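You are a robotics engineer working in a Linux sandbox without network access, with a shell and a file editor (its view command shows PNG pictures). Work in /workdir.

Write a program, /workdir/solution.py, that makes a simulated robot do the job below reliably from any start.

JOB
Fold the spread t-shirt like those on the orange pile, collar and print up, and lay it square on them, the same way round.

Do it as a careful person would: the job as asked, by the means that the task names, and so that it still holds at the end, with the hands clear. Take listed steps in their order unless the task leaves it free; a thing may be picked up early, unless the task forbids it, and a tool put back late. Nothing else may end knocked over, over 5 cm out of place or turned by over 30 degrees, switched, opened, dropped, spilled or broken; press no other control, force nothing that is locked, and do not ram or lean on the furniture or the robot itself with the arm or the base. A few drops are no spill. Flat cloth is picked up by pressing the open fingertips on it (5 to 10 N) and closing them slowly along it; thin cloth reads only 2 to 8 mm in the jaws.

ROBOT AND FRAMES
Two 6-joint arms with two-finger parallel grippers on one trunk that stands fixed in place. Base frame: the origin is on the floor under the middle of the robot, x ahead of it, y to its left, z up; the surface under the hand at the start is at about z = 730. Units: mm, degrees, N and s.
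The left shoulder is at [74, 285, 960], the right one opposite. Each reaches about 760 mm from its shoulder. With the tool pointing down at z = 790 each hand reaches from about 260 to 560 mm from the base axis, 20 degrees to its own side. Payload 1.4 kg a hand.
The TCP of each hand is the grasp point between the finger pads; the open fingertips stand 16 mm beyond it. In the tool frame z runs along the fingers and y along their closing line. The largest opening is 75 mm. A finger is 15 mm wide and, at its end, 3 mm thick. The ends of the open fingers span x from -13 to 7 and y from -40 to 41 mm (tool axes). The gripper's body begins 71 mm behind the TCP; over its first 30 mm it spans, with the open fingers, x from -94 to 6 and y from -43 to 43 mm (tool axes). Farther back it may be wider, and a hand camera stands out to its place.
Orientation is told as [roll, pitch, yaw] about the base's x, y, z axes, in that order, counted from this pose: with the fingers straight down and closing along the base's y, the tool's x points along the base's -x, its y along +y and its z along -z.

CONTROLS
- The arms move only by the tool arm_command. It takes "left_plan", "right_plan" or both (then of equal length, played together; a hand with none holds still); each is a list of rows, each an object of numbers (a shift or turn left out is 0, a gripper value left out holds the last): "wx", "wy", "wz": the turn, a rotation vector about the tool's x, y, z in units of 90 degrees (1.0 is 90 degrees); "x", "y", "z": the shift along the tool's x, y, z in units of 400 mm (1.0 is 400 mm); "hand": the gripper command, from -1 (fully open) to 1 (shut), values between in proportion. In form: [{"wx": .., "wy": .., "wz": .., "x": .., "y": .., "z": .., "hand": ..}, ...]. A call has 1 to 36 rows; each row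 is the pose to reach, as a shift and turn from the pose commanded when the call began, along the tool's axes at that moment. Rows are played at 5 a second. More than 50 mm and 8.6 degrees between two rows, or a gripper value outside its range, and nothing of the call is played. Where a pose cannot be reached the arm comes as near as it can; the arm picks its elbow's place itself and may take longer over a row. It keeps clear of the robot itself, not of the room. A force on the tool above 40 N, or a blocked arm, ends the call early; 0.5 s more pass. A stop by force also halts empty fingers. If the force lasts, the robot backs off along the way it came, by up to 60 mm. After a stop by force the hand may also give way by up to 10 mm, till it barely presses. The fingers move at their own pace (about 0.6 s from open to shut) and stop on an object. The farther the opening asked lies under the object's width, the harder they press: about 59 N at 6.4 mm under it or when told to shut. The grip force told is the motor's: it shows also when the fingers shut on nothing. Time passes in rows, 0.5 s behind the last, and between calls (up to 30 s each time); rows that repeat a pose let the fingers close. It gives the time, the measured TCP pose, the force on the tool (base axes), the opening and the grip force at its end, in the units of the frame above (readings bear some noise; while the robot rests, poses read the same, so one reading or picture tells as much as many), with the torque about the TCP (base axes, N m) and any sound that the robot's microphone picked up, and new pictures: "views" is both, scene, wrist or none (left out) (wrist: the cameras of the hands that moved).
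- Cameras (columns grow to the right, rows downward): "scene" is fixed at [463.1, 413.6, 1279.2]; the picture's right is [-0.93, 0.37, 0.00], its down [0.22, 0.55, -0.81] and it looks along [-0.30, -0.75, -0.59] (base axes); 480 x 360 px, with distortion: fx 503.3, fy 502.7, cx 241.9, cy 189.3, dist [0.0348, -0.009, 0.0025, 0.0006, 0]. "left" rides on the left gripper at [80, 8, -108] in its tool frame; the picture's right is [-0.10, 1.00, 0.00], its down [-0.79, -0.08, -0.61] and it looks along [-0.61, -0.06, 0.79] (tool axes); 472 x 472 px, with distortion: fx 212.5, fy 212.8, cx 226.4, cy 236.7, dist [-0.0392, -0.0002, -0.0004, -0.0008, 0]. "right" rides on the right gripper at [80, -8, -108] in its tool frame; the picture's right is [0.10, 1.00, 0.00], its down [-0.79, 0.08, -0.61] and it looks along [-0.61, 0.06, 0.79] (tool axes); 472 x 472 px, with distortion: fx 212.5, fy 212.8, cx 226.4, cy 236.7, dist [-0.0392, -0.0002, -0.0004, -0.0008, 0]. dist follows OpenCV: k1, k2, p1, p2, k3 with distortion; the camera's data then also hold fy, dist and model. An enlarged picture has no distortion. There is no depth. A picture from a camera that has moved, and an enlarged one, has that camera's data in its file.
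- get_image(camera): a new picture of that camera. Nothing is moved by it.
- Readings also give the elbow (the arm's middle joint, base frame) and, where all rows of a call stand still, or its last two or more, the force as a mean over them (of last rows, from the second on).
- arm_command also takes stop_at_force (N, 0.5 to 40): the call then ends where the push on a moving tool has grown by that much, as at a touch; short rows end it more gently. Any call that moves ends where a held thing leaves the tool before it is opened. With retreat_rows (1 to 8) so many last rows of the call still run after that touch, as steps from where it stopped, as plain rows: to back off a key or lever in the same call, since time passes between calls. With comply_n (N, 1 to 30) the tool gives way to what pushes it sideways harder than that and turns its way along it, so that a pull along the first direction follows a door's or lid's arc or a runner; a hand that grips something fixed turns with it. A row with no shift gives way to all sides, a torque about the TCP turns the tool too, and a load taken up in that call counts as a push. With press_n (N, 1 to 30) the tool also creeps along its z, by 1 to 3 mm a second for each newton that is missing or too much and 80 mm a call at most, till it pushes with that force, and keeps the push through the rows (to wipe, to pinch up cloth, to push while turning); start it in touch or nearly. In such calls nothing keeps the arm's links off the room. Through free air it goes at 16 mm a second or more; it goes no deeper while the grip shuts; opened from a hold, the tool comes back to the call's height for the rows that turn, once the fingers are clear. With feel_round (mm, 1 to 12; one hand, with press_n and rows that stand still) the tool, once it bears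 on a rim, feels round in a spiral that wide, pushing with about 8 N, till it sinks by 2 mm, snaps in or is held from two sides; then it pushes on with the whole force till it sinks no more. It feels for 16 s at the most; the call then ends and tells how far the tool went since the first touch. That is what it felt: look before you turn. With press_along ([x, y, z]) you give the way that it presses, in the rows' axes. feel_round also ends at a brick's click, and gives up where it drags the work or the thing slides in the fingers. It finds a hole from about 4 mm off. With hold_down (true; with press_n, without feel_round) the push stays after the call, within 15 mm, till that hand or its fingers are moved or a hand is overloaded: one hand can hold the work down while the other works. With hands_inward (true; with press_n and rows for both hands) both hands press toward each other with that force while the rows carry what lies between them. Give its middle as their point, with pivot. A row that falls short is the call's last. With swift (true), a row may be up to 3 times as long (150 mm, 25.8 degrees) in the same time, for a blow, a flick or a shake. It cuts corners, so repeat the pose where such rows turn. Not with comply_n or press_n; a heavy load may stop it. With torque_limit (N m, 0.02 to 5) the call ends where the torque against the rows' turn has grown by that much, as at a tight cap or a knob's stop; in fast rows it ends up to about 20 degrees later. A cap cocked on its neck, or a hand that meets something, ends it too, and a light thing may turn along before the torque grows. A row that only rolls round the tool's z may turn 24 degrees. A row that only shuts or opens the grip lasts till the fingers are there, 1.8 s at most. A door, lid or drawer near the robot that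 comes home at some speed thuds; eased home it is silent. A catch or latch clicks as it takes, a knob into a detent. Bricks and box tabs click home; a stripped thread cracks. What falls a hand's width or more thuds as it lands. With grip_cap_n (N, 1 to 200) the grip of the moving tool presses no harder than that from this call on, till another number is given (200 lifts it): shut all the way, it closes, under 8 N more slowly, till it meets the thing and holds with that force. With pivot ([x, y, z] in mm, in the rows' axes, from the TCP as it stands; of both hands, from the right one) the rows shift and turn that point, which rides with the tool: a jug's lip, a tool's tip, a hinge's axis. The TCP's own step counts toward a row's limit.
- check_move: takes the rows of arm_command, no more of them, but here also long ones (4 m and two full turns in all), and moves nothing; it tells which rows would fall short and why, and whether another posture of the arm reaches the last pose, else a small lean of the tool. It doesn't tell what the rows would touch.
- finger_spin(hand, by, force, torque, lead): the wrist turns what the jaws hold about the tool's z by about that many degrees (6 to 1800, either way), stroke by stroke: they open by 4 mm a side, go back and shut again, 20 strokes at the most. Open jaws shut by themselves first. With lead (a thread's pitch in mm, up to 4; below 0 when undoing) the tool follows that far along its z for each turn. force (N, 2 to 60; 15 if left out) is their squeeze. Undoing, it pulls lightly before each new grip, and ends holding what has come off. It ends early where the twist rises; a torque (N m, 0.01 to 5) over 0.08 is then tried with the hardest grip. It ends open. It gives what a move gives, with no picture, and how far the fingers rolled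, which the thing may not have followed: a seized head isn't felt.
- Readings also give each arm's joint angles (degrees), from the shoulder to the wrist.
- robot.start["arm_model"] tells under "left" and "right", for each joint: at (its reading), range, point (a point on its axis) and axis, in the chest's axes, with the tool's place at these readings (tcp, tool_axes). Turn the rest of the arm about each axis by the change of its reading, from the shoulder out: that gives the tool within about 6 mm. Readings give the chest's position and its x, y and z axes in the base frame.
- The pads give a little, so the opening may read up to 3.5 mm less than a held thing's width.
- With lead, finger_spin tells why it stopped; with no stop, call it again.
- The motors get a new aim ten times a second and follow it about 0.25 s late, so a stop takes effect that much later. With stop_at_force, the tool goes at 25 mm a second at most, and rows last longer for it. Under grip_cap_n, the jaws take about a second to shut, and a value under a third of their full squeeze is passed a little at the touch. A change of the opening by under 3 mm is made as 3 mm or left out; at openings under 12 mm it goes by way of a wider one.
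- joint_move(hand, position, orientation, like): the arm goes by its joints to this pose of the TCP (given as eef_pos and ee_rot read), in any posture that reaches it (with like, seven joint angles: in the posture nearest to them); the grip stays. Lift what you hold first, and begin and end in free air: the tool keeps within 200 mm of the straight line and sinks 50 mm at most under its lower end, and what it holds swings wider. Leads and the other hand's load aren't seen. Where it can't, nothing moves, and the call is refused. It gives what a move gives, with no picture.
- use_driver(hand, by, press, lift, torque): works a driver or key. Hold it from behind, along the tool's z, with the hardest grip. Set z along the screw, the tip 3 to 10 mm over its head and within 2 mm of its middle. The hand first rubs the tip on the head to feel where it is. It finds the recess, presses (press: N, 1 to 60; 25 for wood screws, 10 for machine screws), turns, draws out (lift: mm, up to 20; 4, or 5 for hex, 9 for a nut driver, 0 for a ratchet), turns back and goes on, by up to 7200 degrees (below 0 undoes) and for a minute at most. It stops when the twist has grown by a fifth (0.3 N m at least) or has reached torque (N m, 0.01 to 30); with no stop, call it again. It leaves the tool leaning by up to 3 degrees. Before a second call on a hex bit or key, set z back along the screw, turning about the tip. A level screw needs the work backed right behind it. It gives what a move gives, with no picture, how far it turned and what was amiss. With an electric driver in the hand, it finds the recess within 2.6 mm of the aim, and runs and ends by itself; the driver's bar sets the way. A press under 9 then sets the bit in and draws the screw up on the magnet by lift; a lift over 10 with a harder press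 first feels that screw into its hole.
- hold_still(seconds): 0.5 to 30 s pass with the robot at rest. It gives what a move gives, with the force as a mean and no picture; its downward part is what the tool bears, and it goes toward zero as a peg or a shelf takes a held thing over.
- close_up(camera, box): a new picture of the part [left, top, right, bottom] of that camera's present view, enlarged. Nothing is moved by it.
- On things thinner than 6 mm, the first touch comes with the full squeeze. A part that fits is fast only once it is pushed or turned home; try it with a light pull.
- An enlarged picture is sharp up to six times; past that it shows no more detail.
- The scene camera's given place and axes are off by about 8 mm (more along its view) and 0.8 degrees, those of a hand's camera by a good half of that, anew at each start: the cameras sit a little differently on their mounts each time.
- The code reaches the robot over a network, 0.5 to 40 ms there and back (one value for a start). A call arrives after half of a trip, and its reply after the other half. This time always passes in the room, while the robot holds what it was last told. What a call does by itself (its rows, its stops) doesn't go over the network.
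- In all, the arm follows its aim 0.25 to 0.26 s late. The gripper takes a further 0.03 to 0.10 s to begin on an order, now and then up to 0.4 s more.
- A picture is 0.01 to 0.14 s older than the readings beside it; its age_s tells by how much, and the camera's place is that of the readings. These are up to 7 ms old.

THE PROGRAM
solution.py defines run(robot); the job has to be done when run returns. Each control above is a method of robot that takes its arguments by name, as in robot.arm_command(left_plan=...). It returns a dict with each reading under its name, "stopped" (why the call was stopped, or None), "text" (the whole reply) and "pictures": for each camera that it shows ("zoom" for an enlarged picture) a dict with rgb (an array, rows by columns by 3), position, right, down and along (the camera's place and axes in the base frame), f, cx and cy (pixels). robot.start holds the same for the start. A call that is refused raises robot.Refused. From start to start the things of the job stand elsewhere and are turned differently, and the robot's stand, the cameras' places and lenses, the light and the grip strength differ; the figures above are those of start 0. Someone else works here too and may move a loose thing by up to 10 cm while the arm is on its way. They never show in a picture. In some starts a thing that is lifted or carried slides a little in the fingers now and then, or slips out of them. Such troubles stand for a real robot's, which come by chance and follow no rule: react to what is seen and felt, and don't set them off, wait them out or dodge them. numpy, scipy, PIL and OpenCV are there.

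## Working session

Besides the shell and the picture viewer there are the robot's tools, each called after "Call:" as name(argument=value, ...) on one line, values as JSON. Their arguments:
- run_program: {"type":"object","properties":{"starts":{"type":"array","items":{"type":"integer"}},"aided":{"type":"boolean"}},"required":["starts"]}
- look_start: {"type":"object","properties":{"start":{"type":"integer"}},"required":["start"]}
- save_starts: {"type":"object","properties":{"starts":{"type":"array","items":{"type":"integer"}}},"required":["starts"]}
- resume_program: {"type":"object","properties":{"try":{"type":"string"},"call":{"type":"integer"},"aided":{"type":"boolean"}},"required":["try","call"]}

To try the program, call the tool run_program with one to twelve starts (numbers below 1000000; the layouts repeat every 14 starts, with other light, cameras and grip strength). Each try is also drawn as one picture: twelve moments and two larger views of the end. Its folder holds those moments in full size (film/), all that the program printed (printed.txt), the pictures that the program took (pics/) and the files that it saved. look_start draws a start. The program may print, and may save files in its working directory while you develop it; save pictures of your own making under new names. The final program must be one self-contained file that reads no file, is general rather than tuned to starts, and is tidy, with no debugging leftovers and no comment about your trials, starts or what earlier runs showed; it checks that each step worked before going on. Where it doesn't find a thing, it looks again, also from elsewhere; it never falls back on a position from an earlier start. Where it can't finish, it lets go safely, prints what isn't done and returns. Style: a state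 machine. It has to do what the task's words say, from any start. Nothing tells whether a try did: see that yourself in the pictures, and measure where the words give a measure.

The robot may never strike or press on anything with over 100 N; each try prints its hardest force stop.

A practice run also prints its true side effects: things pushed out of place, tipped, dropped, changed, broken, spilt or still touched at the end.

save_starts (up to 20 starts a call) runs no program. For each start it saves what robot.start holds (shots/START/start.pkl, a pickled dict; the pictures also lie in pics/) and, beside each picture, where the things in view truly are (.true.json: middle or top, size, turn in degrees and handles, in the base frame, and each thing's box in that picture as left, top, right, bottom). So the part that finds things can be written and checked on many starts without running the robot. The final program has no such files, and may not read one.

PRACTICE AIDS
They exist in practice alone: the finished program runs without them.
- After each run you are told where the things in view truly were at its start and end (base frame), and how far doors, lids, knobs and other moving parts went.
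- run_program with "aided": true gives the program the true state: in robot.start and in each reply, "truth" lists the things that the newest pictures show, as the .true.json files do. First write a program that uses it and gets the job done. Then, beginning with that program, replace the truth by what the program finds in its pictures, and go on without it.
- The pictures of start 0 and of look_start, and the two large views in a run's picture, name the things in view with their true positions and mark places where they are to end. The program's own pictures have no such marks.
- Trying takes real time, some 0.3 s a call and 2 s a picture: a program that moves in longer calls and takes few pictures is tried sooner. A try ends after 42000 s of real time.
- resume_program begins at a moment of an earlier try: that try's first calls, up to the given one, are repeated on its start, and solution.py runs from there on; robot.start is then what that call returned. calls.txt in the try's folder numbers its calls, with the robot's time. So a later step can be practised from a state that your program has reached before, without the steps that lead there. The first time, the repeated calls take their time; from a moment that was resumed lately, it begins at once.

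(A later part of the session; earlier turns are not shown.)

```bash
cd /workdir && ls && nproc && free -g
```

```text
__pycache__
cal.py
cal2.py
cal3.py
core.py
dev.py
kin.py
mont.py
p1_head.py
p2_arm.py
p3_vision.py
per.py
pics
runs
shots
solution.py
start0
t1.py
tmp
vis.py
2
               total        used        free      shared  buff/cache   available
Mem:               3           0           3           0           0           3
Swap:              0           0           0
```

```bash
cd /workdir && cat p1_head.py p2_arm.py
```

```text
"""Fold a spread t-shirt and lay it on the pile of folded ones.

The shirt lies print up.  The steps, each checked in the hand cameras' pictures:

  survey   find the shirt and the pile; calibrate both arms on the shirt's outline
  shift    slide the shirt under a fingertip until both hands can reach one fold line
  flip     lift it by that line and lay it down crosswise, print down, that side folded in
  side     fold the other side in
  halve    fold the hem up to the shoulders
  carry    lift it by that fold and lay it on the pile, print up
  inspect  compare it with the pile, and set it right if need be

Units are mm and degrees.  On the shirt, u runs from the collar to the hem and v across.
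"""
import cv2
import numpy as np
from scipy.spatial.transform import Rotation

SIDES = ("left", "right")
UP = np.array([0.0, 0.0, 1.0])
TABLE = 730.0
CLOTH = TABLE + 3.0

# Half of the garment's pattern as (u, v), from the back of the neck round to the hem.
PATTERN = np.array([(15, 0), (10.6, 32.6), (0, 50.2), (11, 61.3), (48.7, 151), (89.3, 224),
                    (103.7, 238), (184.7, 187), (165.8, 149), (400, 148)])
LENGTH, HALF_BODY = PATTERN[-1]


class Trouble(Exception):
    """A step cannot be carried out."""


# ---------------------------------------------------------------- geometry

def unit(v):
    return v / np.linalg.norm(v)


def cross(a, b):
    return np.array([a[1] * b[2] - a[2] * b[1], a[2] * b[0] - a[0] * b[2], a[0] * b[1] - a[1] * b[0]])


def wrap(degrees):
    return (degrees + 180.0) % 360.0 - 180.0


def heading(degrees):
    return np.array([np.cos(np.radians(degrees)), np.sin(np.radians(degrees))])


def bearing(v):
    return np.degrees(np.arctan2(v[1], v[0]))


def turn(vector):
    """Rotation matrix of a rotation vector in degrees."""
    return cv2.Rodrigues(np.radians(np.asarray(vector, float)))[0]


def turn_of(matrix):
    return Rotation.from_matrix(matrix).as_rotvec(degrees=True)


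def tool(yaw, tilt=0.0, roll=0.0):
    """Tool axes: fingers down, rolled about the finger's width, tilted about the closing line, yawed."""
    return turn([0, 0, yaw]) @ turn([0, -tilt, 0]) @ turn([roll, 0, 0]) @ np.diag([-1.0, 1.0, -1.0])


def at(xy, z):
    return np.array([xy[0], xy[1], z], float)


def place(pose, uv):
    """Base-frame xy of points given in the frame (x, y, direction of u)."""
    c, s = heading(pose[2])
    return np.asarray(uv, float) @ np.array([[c, s], [-s, c]]) + pose[:2]


def local(pose, xy):
    c, s = heading(pose[2])
    return (np.asarray(xy, float) - pose[:2]) @ np.array([[c, -s], [s, c]])


# ---------------------------------------------------------------- arms

JOINTS = [0, 1, 3, 4, 5, 6]
TIP = 16.0
CAMERA = np.array([85.0, 0.0, -112.0])
SHELF_X, SHELF_Y, SHELF_Z = 150.0, 440.0, 850.0
FRICTION_LAG = np.array([0.5, 0.6, 0.8, 0.8, 0.8, 0.8])
HAND_BALLS = np.array([(0, 0, 0, 14), (-15, 0, -45, 35), (-45, 0, -85, 55), (-45, 55, -75, 32),
                       (-45, -55, -75, 32), (-44, 0, -125, 38), (*CAMERA, 28)], float)


class Arm:
    """One arm: closed-form kinematics, its calibration, and the pose it was last told."""

    def __init__(self, side, start):
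        self.side = side
        model = start["arm_model"][side]
        chest, axes = np.array(start["chest position"]), np.array(start["chest axes"]).T
        points = np.array(model["point"])[JOINTS] @ axes.T + chest
        lines = np.array(model["axis"])[JOINTS] @ axes.T
        tcp, R = axes @ model["tcp"] + chest, axes @ np.array(model["tool_axes"]).T
        wrist = points[5] + lines[5] * ((points[4] - points[5]) @ lines[5])
        self.base = points[0]
        self.shoulder = np.linalg.norm((points[1] - points[0])[:2]), points[1][2]
        self.links = [np.linalg.norm(b - a) for a, b in zip(points[1:4], (points[2], points[3], wrist))]
        self.wrist = R.T @ (wrist - tcp)
        angles, _, own = self.posture(tcp, R)
        sign = np.sign((own * lines).sum(1))
        ends = sign[:, None] * (np.array(model["range"])[JOINTS] - np.array(model["at"])[JOINTS, None])
        self.limits = np.sort(ends, axis=1) + angles[:, None]
        self.error = np.zeros(12)  # six joint offsets, then the camera mount's turn and shift
        self.lag = np.zeros(6)
        self.read(start)
        self.told = self.reading

    def posture(self, p, R):
        """Joint angles, points and axes for a tool pose; out of reach, the arm is straight."""
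        upper, fore, neck = self.links
        wrist, z = p + R @ self.wrist, R[:, 2]
        out = unit(at(wrist - self.base, 0))
        across = cross(UP, out)
        drop = unit(z - across * (z @ across))
        shoulder = at(self.base + out * self.shoulder[0], self.shoulder[1])
        end = wrist - neck * drop
        span = np.linalg.norm(end - shoulder)
        bend = np.arccos(np.clip((span ** 2 - upper ** 2 - fore ** 2) / (2 * upper * fore), -1, 1))
        first = (np.arctan2((end - shoulder) @ out, (end - shoulder)[2])
                 - np.arctan2(fore * np.sin(bend), upper + fore * np.cos(bend)))
        elbow = shoulder + upper * (np.sin(first) * out + np.cos(first) * UP)
        swing = cross(across, drop)
        angles = wrap(np.degrees([np.arctan2(out[1], out[0]), first, bend,
                                  np.arctan2(drop @ out, drop[2]) - first - bend,
                                  np.arctan2(cross(drop, z) @ swing, drop @ z),
                                  np.arctan2(cross(swing, R[:, 0]) @ z, swing @ R[:, 0])]))
        return (angles, np.array([self.base, shoulder, elbow, end, wrist, wrist]),
                np.array([UP, across, across, across, swing, z]))

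    def reaches(self, p, R):
        """True if the pose leaves room at every joint and keeps the camera off the robot's shelf."""
        angles = self.posture(p, R)[0]
        camera = p + R @ CAMERA
        clear = camera[0] > SHELF_X + 40 or camera[2] > SHELF_Z + 45 or abs(camera[1]) > SHELF_Y + 40
        return bool(clear and angles[2] > 30 and np.all(angles > self.limits[:, 0] + 7)
                    and np.all(angles < self.limits[:, 1] - 7))

    def leaned(self, p, R):
        """R, leaned in the arm's plane no more than it takes to reach p."""
        axis = cross(unit(at(p - self.base, 0)), UP)
        for lean in sorted(range(-30, 70, 2), key=abs):
            if self.reaches(p, turn(axis * lean) @ R):
                return turn(axis * lean) @ R
        raise Trouble(f"the {self.side} hand cannot reach {np.round(p)}")

    def level(self, p, yaw, most=46):
        """(tilt, axes) that reach p and the air above it with both fingertips level, or None."""
        for tilt in sorted(range(-30, most + 1, 2), key=abs):
            if all(self.reaches(p + UP * lift, tool(yaw, tilt)) for lift in (-25, 0, 60)):
                return tilt, tool(yaw, tilt)
        return None

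    def balls(self, p, R):
        """Centres and radii of balls that cover the arm."""
        _, (_, shoulder, elbow, end, wrist, _), _ = self.posture(p, R)
        chain = np.vstack([np.linspace(shoulder, elbow, 5), np.linspace(elbow, end, 6), [wrist]])
        return (np.vstack([chain, p + HAND_BALLS[:, :3] @ R.T]),
                np.r_[[45] * 5, [38] * 5, 48, 52, HAND_BALLS[:, 3]])

    def twists(self, p, R, point):
        """6 x 6: the turn (degrees) of the tool and the shift of a point on it, per degree of each joint."""
        _, points, axes = self.posture(p, R)
        return np.vstack([axes.T, np.radians(np.cross(axes, point - points)).T])

    def nudged(self, p, R, joints):
        step = self.twists(p, R, p) @ joints
        return p + step[3:], turn(step[:3]) @ R

    def read(self, reply):
        R = Rotation.from_euler("xyz", reply[self.side + "_ee_rot"], degrees=True).as_matrix() @ tool(0)
        self.reading = np.array(reply[self.side + "_eef_pos"], float), R
        self.opening = reply[self.side + "_opening"]
        self.force = np.array(reply[self.side + "_force"], float)

    @property
    def pose(self):
        """Where the tool truly is."""
        return self.nudged(*self.reading, self.error[:6])

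    def resync(self):
        """Reckon the commanded pose from the reading, after a call that changed it by itself."""
        self.told = self.nudged(*self.reading, self.lag)

    def aims(self, poses):
        """What to command for these true poses, allowing for the joints' offsets and friction."""
        before, result = self.posture(*self.pose)[0], []
        for p, R in poses:
            angles = self.posture(p, R)[0]
            self.lag = np.clip(self.lag + wrap(angles - before), -FRICTION_LAG, FRICTION_LAG)
            result.append(self.nudged(p, R, self.lag - self.error[:6]))
            before = angles
        return result

    def row(self, p, R):
        shift = self.told[1].T @ (p - self.told[0]) / 400
        spin = turn_of(self.told[1].T @ R) / 90
        return {key: float(value) for key, value in zip(("x", "y", "z", "wx", "wy", "wz"), (*shift, *spin))}


def gap(arms, poses):
    """The least distance between the two arms in these poses."""
    (a, ra), (b, rb) = (arms[side].balls(*poses[side]) for side in SIDES)
    return (np.linalg.norm(a[:, None] - b, axis=2) - ra[:, None] - rb).min()
```

```bash
cd /workdir && cat p3_vision.py
```

```text
# ---------------------------------------------------------------- pictures

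ARM_SPREAD = np.array([1.0, 1.0, 1.8, 2.5, 2.2, 2.2, 0.6, 0.6, 0.6, 4.0, 4.0, 4.0])
HAND_VIEW_SPREAD = np.array([0.5, 0.5, 0.4, 2.5, 2.5, 2.5])
SCENE_VIEW_SPREAD = np.array([0.7, 0.7, 0.7, 7.0, 7.0, 7.0])
FINGER_OUTLINES = ([(155, 190), (192, 190), (188, 300), (30, 310), (70, 265)],
                   [(268, 190), (305, 190), (385, 265), (420, 310), (268, 300)])
SHUT_FINGER_OUTLINE = [(185, 188), (275, 188), (360, 300), (100, 300)]


class View:
    """One picture: its orange patches, their outlines as rays, and the camera's place."""

    def __init__(self, picture, arm=None):
        self.arm = arm
        self.origin = np.array(picture["position"], float)
        self.axes = np.array([picture["right"], picture["down"], picture["along"]], float).T
        self.lens = np.array([[picture["f"], 0, picture["cx"]],
                              [0, picture.get("fy", picture["f"]), picture["cy"]], [0, 0, 1]])
        self.distortion = np.array(picture.get("dist", np.zeros(5)), float)
        self.rgb = cv2.GaussianBlur(picture["rgb"].astype(np.float32), (0, 0), 0.7)
        self.hidden = np.zeros(self.rgb.shape[:2], np.uint8)
        self.spread = SCENE_VIEW_SPREAD
        if arm:
            self.spread = HAND_VIEW_SPREAD
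            R = arm.reading[1]
            mount = np.block([[R, np.zeros((3, 3))], [np.zeros((3, 3)), R]])
            self.coupling = np.hstack([arm.twists(*arm.reading, self.origin), mount])
            self.hidden[298:] = 1
            for outline in FINGER_OUTLINES if arm.opening > 70 else [SHUT_FINGER_OUTLINE]:
                cv2.fillPoly(self.hidden, [np.array(outline)], 1)
            if 15 < arm.opening <= 70:
                cv2.fillPoly(self.hidden, [cv2.convexHull(np.vstack(FINGER_OUTLINES))], 1)
        red, green, blue = np.moveaxis(self.rgb, 2, 0)
        orange = ((red - blue) / (red + green + blue + 12) > 0.24) & (red > 1.15 * green) & (self.hidden == 0)
        orange = cv2.morphologyEx(orange.astype(np.uint8), cv2.MORPH_OPEN, np.ones((3, 3), np.uint8))
        contours = [c for c in cv2.findContours(orange, cv2.RETR_EXTERNAL, cv2.CHAIN_APPROX_NONE)[0]
                    if cv2.contourArea(c) > 200]
        self.cloth = cv2.drawContours(np.zeros_like(orange), contours, -1, 1, -1)
        self.edge = self.rays(np.vstack([np.zeros((0, 2))] + [self.refine(c[:, 0]) for c in contours])[::3])

    def refine(self, contour):
        """Sub-pixel points where the cloth borders on the table."""
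        along = (np.roll(contour, -3, 0) - np.roll(contour, 3, 0)).astype(float)
        normal = along[:, ::-1] * [-1, 1] / (np.linalg.norm(along, axis=1)[:, None] + 1e-9)
        steps = np.arange(-4, 4.1, 0.5)
        grid = (contour[:, None] + normal[:, None] * steps[:, None]).astype(np.float32)
        profile = cv2.remap(self.rgb, grid[..., 0], grid[..., 1], cv2.INTER_LINEAR)
        inner, outer = profile[:, :3].mean(1), profile[:, -2:].mean(1)
        cast = (outer[:, 0] + 3) / (outer[:, 2] + 3)
        tint = profile[..., 0] - np.clip(cast, 0.6, 1.6)[:, None] * profile[..., 2]
        high, low = tint[:, :3].mean(1), tint[:, -2:].mean(1)
        share = np.clip((tint - low[:, None]) / np.maximum(high - low, 1)[:, None], 0, 1)
        offset = steps[0] - 0.25 + 0.5 * share.sum(1)
        fringe = cv2.dilate(np.pad(self.hidden, 1, constant_values=1), np.ones((9, 9), np.uint8))[1:-1, 1:-1]
        good = ((high - low > 15) & (cast < 1.6) & (np.abs(offset) < 2.5) & (outer.sum(1) > 0.4 * inner.sum(1))
                & (fringe[contour[:, 1], contour[:, 0]] == 0))
        return (contour + normal * offset[:, None])[good]

    def rays(self, pixels):
        if len(pixels) == 0:
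            return np.zeros((0, 3))
        flat = cv2.undistortPoints(np.asarray(pixels, float).reshape(-1, 1, 2), self.lens, self.distortion)[:, 0]
        return np.c_[flat, np.ones(len(flat))]

    def error(self):
        return self.coupling @ self.arm.error if self.arm else np.zeros(6)

    def camera(self, error=None):
        error = self.error() if error is None else error
        return self.origin + error[3:], turn(error[:3]) @ self.axes

    def ground(self, rays, z, error=None):
        """Where rays meet the level z."""
        origin, axes = self.camera(error)
        d = rays @ axes.T
        return origin[:2] + d[:, :2] * ((z - origin[2]) / np.minimum(d[:, 2:], -0.02))

    def sample(self, image, xy, z):
        """The image's values at a grid of points on the level z, and which of them are in sight."""
        origin, axes = self.camera()
        d = (np.dstack([xy, np.full(xy.shape[:2], z)]) - origin) @ axes
        flat = d[..., :2] / np.maximum(d[..., 2:], 1.0)
        r2 = (flat ** 2).sum(2, keepdims=True)
        k1, k2 = self.distortion[:2]
        pixel = (flat * (1 + k1 * r2 + k2 * r2 ** 2) * self.lens.diagonal()[:2] + self.lens[:2, 2]).astype(np.float32)
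        pixel[(r2[..., 0] > 3.5) | (d[..., 2] < 1)] = -9
        seen = cv2.remap(1 - self.hidden, pixel[..., 0], pixel[..., 1], cv2.INTER_NEAREST) > 0
        return cv2.remap(image, pixel[..., 0], pixel[..., 1], cv2.INTER_LINEAR), seen

    def evidence(self, xy, z):
        """1 where the grid shows cloth, -1 where it shows something else, 0 where it is hidden."""
        cloth, seen = self.sample(self.cloth, xy, z)
        return (2.0 * cloth - 1) * seen


def grid(pose, us, vs):
    return place(pose, np.stack(np.meshgrid(us, vs, indexing="ij"), axis=-1))


def nearest_on(polygon, points):
    """For each point: the nearest side, the place along it, that side's normal and the distance."""
    sides = np.roll(polygon, -1, 0) - polygon
    share = np.clip(((points[:, None] - polygon) * sides).sum(2) / ((sides ** 2).sum(1) + 1e-9), 0, 1)
    away = points[:, None] - polygon - share[..., None] * sides
    side = (away ** 2).sum(2).argmin(1)
    every = np.arange(len(points))
    away = away[every, side]
    distance = np.linalg.norm(away, axis=1)
    return side, share[every, side][:, None], away / (distance[:, None] + 1e-9), distance


def fit(shape, guess, spread, views, learn=False, rough=12.0, trust=1.0):
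    """Fit shape(parameters) -> (polygon, z) to the outlines in the views.

    Each camera may be a little off (the less, the greater the trust); with learn, the arms'
    calibration is fitted too.  Returns the parameters, the calibration and each view's share
    of outline points that agree.
    """
    n = len(guess)
    arms = sorted({view.arm for view in views if view.arm and learn}, key=lambda arm: arm.side)
    column = {arm: n + 6 * len(views) + 12 * k for k, arm in enumerate(arms)}
    prior = np.concatenate([guess, np.zeros(6 * len(views) + 12 * len(arms))])
    weight = np.concatenate([spread] + [view.spread / trust for view in views] + [ARM_SPREAD] * len(arms)) ** -2.0
    x = prior.copy()
    for arm in arms:
        x[column[arm]:column[arm] + 12] = arm.error
    for scale in np.r_[np.geomspace(rough, 1.0, 9), 1.0, 1.0]:
        polygon, z = shape(x[:n])
        moved = [shape(x[:n] + 0.01 * step) for step in np.eye(n)]
        normal_matrix, slope, agree = np.diag(weight), weight * (x - prior), []
        for k, view in enumerate(views):
            own = slice(n + 6 * k, n + 6 * k + 6)
            shared = slice(column[view.arm], column[view.arm] + 12) if view.arm in column else None
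            error = x[own] + (view.coupling @ x[shared] if shared else view.error())
            points = view.ground(view.edge, z, error)
            side, share, normal, distance = nearest_on(polygon, points)
            origin = view.camera(error)[0]
            ray = np.c_[points - origin[:2], np.full(len(points), z - origin[2])]
            lean = (ray[:, :2] * normal).sum(1) / ray[:, 2]
            plane = np.c_[normal, -lean]
            per_pixel = np.linalg.norm(ray, axis=1) * np.linalg.norm(plane, axis=1) / view.lens[0, 0]
            J = np.zeros((len(points), len(x)))
            J[:, own] = np.c_[np.radians(np.cross(ray, plane)), plane]
            if shared:
                J[:, shared] = J[:, own] @ view.coupling
            for i, (other, other_z) in enumerate(moved):
                change = (other - polygon) / 0.01
                change = change[side] * (1 - share) + change[(side + 1) % len(polygon)] * share
                J[:, i] = lean * (other_z - z) / 0.01 - (change * normal).sum(1)
            near = distance < 25 + 4 * scale
            noise = np.hypot(per_pixel, 0.8)
            w = near / (1 + (distance / noise / scale) ** 2) / (noise * max(1.5, scale)) ** 2
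            normal_matrix += J.T @ (J * w[:, None])
            slope += J.T @ (w * distance)
            agree.append(np.sum(distance < 2.5 * noise) / max(near.sum(), 15))
        x -= np.linalg.solve(normal_matrix, slope)
    strain = float((weight * (x - prior) ** 2)[n:].sum())
    return x[:n], {arm: x[column[arm]:column[arm] + 12] for arm in arms}, np.array(agree), strain


def mirrored(half, other=None):
    other = half if other is None else other
    return np.vstack([half, other[:0:-1] * [1, -1]])


def folded_half(top, bottom):
    """Half the pattern with its side folded in along a line from v = top (u = 0) to v = bottom (hem)."""
    u = np.interp(top + (bottom - top) * 0.06, PATTERN[2:7, 1], PATTERN[2:7, 0])
    return np.vstack([PATTERN[:4], [(u, top + (bottom - top) * u / LENGTH), (LENGTH, bottom)]])


def spread_shape(p):
    return place(p, mirrored(PATTERN)), CLOTH


def flipped_shape(p):
    """The shirt with the side at negative v folded in."""
    return place(p, mirrored(PATTERN, folded_half(p[3], p[4]))), CLOTH + 1


def strip_shape(p):
    return place(p, mirrored(folded_half(p[5], p[6]), folded_half(p[3], p[4]))), CLOTH + 4


def search(views, outline, z, angles, cell=8.0):
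    """The pose at which an outline best covers the cloth in the views, and how well (1 at best)."""
    xs, ys = np.arange(0, 950, cell), np.arange(-850, 850, cell)
    seen = sum(view.evidence(grid(np.zeros(3), xs, ys), z) for view in views)
    seen = np.clip(seen, -1, 1).astype(np.float32)
    centre, size, best = outline.mean(0), int(340 / cell), (-np.inf, None)
    for angle in angles:
        corners = place(np.array([0, 0, angle]), outline - centre) / cell + size
        inside = cv2.fillPoly(np.zeros((2 * size + 1,) * 2, np.uint8), [np.round(corners[:, ::-1]).astype(np.int32)], 1)
        ring = cv2.dilate(inside, np.ones((9, 9), np.uint8)) - inside
        kernel = inside.astype(np.float32) - ring
        score = cv2.filter2D(seen, -1, kernel / np.abs(kernel).sum(), borderType=cv2.BORDER_CONSTANT)
        i, j = np.unravel_index(score.argmax(), score.shape)
        if score[i, j] > best[0]:
            best = score[i, j], np.r_[place(np.array([xs[i], ys[j], angle]), -centre), angle]
    return best[1], best[0]
```

```bash
cd /workdir && cat dev.py && cat solution.py && cat t1.py && cat vis.py mont.py && ls runs runs/005_start7 runs/005_start7/pics | head -120
```

```text
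import numpy as np, time, pickle, os, builtins
def print(*a):
    with open('log.txt','a') as f: builtins.print(*a,file=f)
from scipy.spatial.transform import Rotation as Rot, Slerp
R0=np.diag([-1.,1.,-1.])
def rpy(r,p,y): return Rot.from_euler('xyz',[r,p,y],degrees=True).as_matrix()@R0
def ori(yaw=0,tilt=0,roll=0):
    return (Rot.from_euler('z',yaw,degrees=True)*Rot.from_euler('y',-tilt,degrees=True)*Rot.from_euler('x',roll,degrees=True)).as_matrix()@R0
SIDES=('left','right')
class Bot:
    def __init__(s,robot):
        s.r=robot; s.last=robot.start; s.n=0
        s.cmd={h:s.meas(h) for h in SIDES}
        s.log=[]
    def meas(s,h): return np.array(s.last[h+'_eef_pos'],float),rpy(*s.last[h+'_ee_rot'])
    def note(s,rep,tag=''):
        s.last=rep
        print(tag,'t=%.1f'%rep['time_s'],'stop=',rep['stopped'])
        for h in SIDES:
            print('    ',h[0],rep[h+'_eef_pos'],rep[h+'_ee_rot'],'cmd',np.round(s.cmd[h][0],1),'F',rep[h+'_force'],'op',rep[h+'_opening'],rep[h+'_grip_force'])
        if rep.get('pictures'): s.save(rep,tag)
        return rep
    def save(s,rep,tag):
        pickle.dump(rep,open('rep_%02d_%s.pkl'%(s.n,tag),'wb')); s.n+=1
        for t in rep.get('truth',[]) or []:
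            if 'neck' in t: print('     truth',{k:v for k,v in t.items() if k not in('box','corners','name')})
    def rows(s,h,poses,hand=None):
        p0,Rc=s.cmd[h]; out=[]
        for i,(p,R) in enumerate(poses):
            d=Rc.T@(p-p0)/400; w=Rot.from_matrix(Rc.T@R).as_rotvec(degrees=True)/90
            r=dict(x=d[0],y=d[1],z=d[2],wx=w[0],wy=w[1],wz=w[2]); r={k:float(v) for k,v in r.items()}
            if hand is not None: r['hand']=float(hand[i] if hasattr(hand,'__len__') else hand)
            out.append(r)
        return out
    def play(s,paths,hand=None,tag='',views=None,**kw):
        n=len(next(iter(paths.values())))
        for a in range(0,n,36):
            args={}
            for h,ps in paths.items():
                hh=hand.get(h) if isinstance(hand,dict) else hand
                if hasattr(hh,'__len__'): hh=hh[a:a+36]
                args[h+'_plan']=s.rows(h,ps[a:a+36],hh)
            if views and a+36>=n: args['views']=views
            rep=s.r.arm_command(**args,**kw)
            for h,ps in paths.items(): s.cmd[h]=ps[a:a+36][-1]
            s.note(rep,tag)
            if rep['stopped']:
                print(rep['text'][:300]); break
        return rep
    def via(s,ways,step=35,turn=7,hold=0,**kw):
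        hs=list(ways); cur={h:s.cmd[h] for h in hs}; paths={h:[] for h in hs}
        for k in range(len(ways[hs[0]])):
            tg={}
            for h in hs:
                p,R=ways[h][k]; tg[h]=(cur[h][0] if p is None else np.array(p,float),cur[h][1] if R is None else R)
            n=max(max(np.linalg.norm(tg[h][0]-cur[h][0])/step,np.degrees(Rot.from_matrix(cur[h][1].T@tg[h][1]).magnitude())/turn) for h in hs)
            n=max(1,int(np.ceil(n)))
            for h in hs:
                w=Rot.from_matrix(cur[h][1].T@tg[h][1]).as_rotvec()
                for i in range(1,n+1):
                    paths[h].append((cur[h][0]+(tg[h][0]-cur[h][0])*i/n,cur[h][1]@Rot.from_rotvec(w*i/n).as_matrix()))
            cur=tg
        for h in hs: paths[h]+= [paths[h][-1]]*hold
        return s.play(paths,**kw)
    def go(s,tg,**kw): return s.via({h:[v] for h,v in tg.items()},**kw)
    def still(s,hs,n,**kw): return s.play({h:[s.cmd[h]]*n for h in hs},**kw)
    def look(s,cam,tag='look'):
        rep=s.r.get_image(camera=cam); s.save(rep,tag); return rep
def shirt(rep):
    for t in rep['truth']:
        if 'neck' in t: return t
class Frame:
    def __init__(s,t,flip=False):
        c=np.array(t['own_corners'])[:,:2]; hem=(c[0]+c[1])/2; top=(c[2]+c[3])/2
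        s.eu=(hem-top)/np.linalg.norm(hem-top); s.ev=np.array([-s.eu[1],s.eu[0]]); s.o=hem-400*s.eu
        s.yaw=np.degrees(np.arctan2(s.eu[1],s.eu[0]))
    def __call__(s,u,v,z): return np.r_[s.o+s.eu*u+s.ev*v,z]
def rot2(a): a=np.radians(a); return np.array([[np.cos(a),-np.sin(a)],[np.sin(a),np.cos(a)]])
LOOK={'left':([340,170,1020],ori(0,10)),'right':([340,-170,1020],ori(0,10))}
def resync(b,hs,bias=5):
    for h in hs:
        p=b.cmd[h][0].copy(); p[2]=b.meas(h)[0][2]+bias; b.cmd[h]=(p,b.cmd[h][1])
from kin import Kin
BASE={'left':np.array([60.,300.]),'right':np.array([60.,-300.])}
class Reach:
    def __init__(s,start): s.k={h:Kin(start,h) for h in SIDES}; s.q={h:s.k[h].at.copy() for h in SIDES}
    def ok(s,h,p,R):
        k=s.k[h]; q,e=k.ik(np.array(p,float),R,s.q[h],n=25)
        cam=p+R@[85,0,-112]
        good=e<1 and q[2]>42 and np.all(q>k.rng[:,0]+5) and np.all(q<k.rng[:,1]-5) and (cam[0]>190 or cam[2]>895 or abs(cam[1])>480)
        if good: s.q[h]=q
        return good
    def press(s,h,p,yaw,pref=0):
        for d in range(0,50,3):
            for t in ({pref+d,pref-d}):
                if s.ok(h,p,ori(yaw,t)): return ori(yaw,t)
        print('UNREACHABLE press',h,p,yaw); return ori(yaw,pref)
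    def free(s,h,p,R):
        d=p[:2]-BASE[h]; d=d/np.linalg.norm(d); ax=np.array([d[1],-d[0],0])
        for t in range(0,70,3):
            RR=Rot.from_rotvec(ax*t,degrees=True).as_matrix()@R
            if s.ok(h,p,RR): return RR
        print('UNREACHABLE free',h,p); return R
def hand_for(op): return 1-2*op/75
def down_axis(b,h): return [float(v) for v in b.cmd[h][1].T@[0,0,-1]]
import sys; sys.path.insert(0,'/workdir')
from dev import *
def run(robot):
    b=Bot(robot); K=Reach(robot.start); b.save(robot.start,'start')
    t=shirt(robot.start); P=Frame(t); rng=np.random.default_rng(int(robot.start['pictures']['scene']['position'][0]))
    for h,sg in (('left',1),('right',-1)):
        o='right' if h=='left' else 'left'
        b.go({o:([300,-sg*420,1020],ori(-sg*20,15))},tag='park')
        k=0; yaws=sorted(rng.uniform(-90,90,16))
        for yaw in yaws:
            for tries in range(200):
                z=rng.choice([800,850,930,1000]); tilt=rng.uniform(-15,35); roll=rng.uniform(-12,12)
                R=ori(yaw,tilt,roll); c=P(rng.uniform(80,380),rng.uniform(-120,120),733)
                d=R@np.array([-0.35,0,0.93]); cam=c+d*((z+100-733)/d[2])
                p=cam-R@[80,0,-108]
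                if p[2]>790 and p[0]>270 and p[1]*sg>-120 and (p[1]>-170 or p[2]>880) and K.ok(h,p,R): break
            else: continue
            b.go({h:(p,R)},tag='cal_'+h,views='wrist',step=45,turn=8,hold=1)
        b.go({h:([330,sg*250,1000],ori(0,15))},tag='back')
import pickle,glob,time,json
from core import *
from dev import Frame,shirt
np.set_printoptions(precision=1,suppress=True,linewidth=200)
for d in sorted(glob.glob('runs/006_*')):
    st=pickle.load(open(d+'/rep_00_start.pkl','rb')); P=Frame(shirt(st))
    arms={s:Arm(s,st) for s in SIDES}; t0=time.time()
    views=[View(st['pictures'][s],arms[s]) for s in SIDES]+[View(st['pictures']['scene'])]
    pose,sc=search(views,mirrored(PATTERN),CLOTH,range(-180,180,6))
    for h in SIDES:
        fs=sorted(glob.glob(d+f'/rep_*cal_{h}.pkl'))
        for f in fs[1::5]:
            r=pickle.load(open(f,'rb')); arms[h].read(r); views.append(View(r['pictures'][h],arms[h]))
    t1=time.time()
    p,cal,ag,strain=fit(spread_shape,pose,[40,40,10],views,learn=True)
    print(d[9:],'%.2f'%sc,pose-np.r_[P.o,P.yaw],p-np.r_[P.o,P.yaw],np.round(ag*100),'%.0f'%strain,cal[arms['right']][:6],'%.2f %.2f'%(t1-t0,time.time()-t1))
a=arms['right']; print(a.limits,a.posture(*a.reading)[0],r['right_joint angles'],a.links,a.wrist)
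import numpy as np, cv2
def project(pic,P):
    d=np.asarray(P,float)-pic['position']
    z=d@pic['along']; zz=np.maximum(z,1e-3)
    x=d@pic['right']/zz; y=d@pic['down']/zz
    k=pic.get('dist'); 
    r2=x*x+y*y
    if k is not None:
        f=1+k[0]*r2+k[1]*r2*r2+k[4]*r2**3
        x,y=x*f+2*k[2]*x*y+k[3]*(r2+2*x*x),y*f+k[2]*(r2+2*y*y)+2*k[3]*x*y
    uv=np.stack([pic['f']*x+pic['cx'],pic.get('fy',pic['f'])*y+pic['cy']],-1)
    uv[(z<1)|(r2>4)]=-1e4
    return uv
def ortho(pic,z,x0=100,x1=850,y0=-700,y1=500,res=1.0):
    xs=np.arange(x1,x0,-res); ys=np.arange(y1,y0,-res)
    X,Y=np.meshgrid(xs,ys,indexing='ij')
    uv=project(pic,np.stack([X,Y,np.full_like(X,z,float)],-1)).astype(np.float32)
    return cv2.remap(pic['rgb'],uv[...,0],uv[...,1],cv2.INTER_LINEAR)
import sys,cv2,numpy as np,os
def mont(files,cols,out='tmp/a.png',h=None,labels=None):
    if os.path.exists(out): os.remove(out)
    files=[f for f in files if not isinstance(f,str) or os.path.exists(f)]
    ims=[cv2.imread(f) if isinstance(f,str) else f for f in files]
    if h:
        o=[]
        for i in ims:
            k=h/max(i.shape[:2]); o.append(cv2.resize(i,None,fx=k,fy=k,interpolation=cv2.INTER_AREA))
        ims=o
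    H=max(i.shape[0] for i in ims); W=max(i.shape[1] for i in ims)
    rows=(len(ims)+cols-1)//cols; M=np.zeros((rows*H,cols*W,3),np.uint8)
    for k,i in enumerate(ims):
        r,c=divmod(k,cols); M[r*H:r*H+i.shape[0],c*W:c*W+i.shape[1]]=i
        lab=labels[k] if labels else (files[k].split('/')[1].split('_')[-1]+' '+files[k].split('/')[-1][:-4] if isinstance(files[k],str) else '')
        cv2.putText(M,lab,(c*W+3,r*H+14),0,0.45,(0,255,255),1)
    cv2.imwrite(out,M)
if __name__=='__main__':
    mont(sys.argv[3:],int(sys.argv[1]),h=int(sys.argv[2]) or None)
runs:
002_start1
003_start2
004_start2
004_start7
005_start0
005_start12
005_start2
005_start4
005_start7
005_start9
006_start14
006_start15
006_start16
006_start17
006_start18
006_start21
006_start22
006_start26

runs/005_start7:
calls.txt
film
film.png
pics
printed.txt
rep_00_spin.pkl
rep_01_look.pkl
rep_02_press.pkl
rep_03_shut.pkl
rep_04_lift.pkl
rep_05_hang.pkl
rep_06_mid.pkl
rep_07_laid.pkl
rep_08_open.pkl
rep_09_look.pkl
solution.py

runs/005_start7/pics:
000_left.json
000_left.png
000_right.json
000_right.png
000_scene.json
000_scene.png
005_left.json
005_left.png
008_left.json
008_left.png
008_right.json
008_right.png
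008_scene.json
008_scene.png
012_left.json
012_left.png
012_right.json
012_right.png
013_left.json
013_left.png
013_right.json
013_right.png
013_scene.json
013_scene.png
014_left.json
014_left.png
014_right.json
014_right.png
014_scene.json
014_scene.png
015_left.json
015_left.png
015_right.json
015_right.png
015_scene.json
015_scene.png
016_left.json
016_left.png
016_right.json
016_right.png
016_scene.json
016_scene.png
017_left.json
017_left.png
017_right.json
017_right.png
017_scene.json
017_scene.png
018_left.json
018_left.png
018_right.json
018_right.png
020_left.json
020_left.png
020_right.json
020_right.png
020_scene.json
020_scene.png
```

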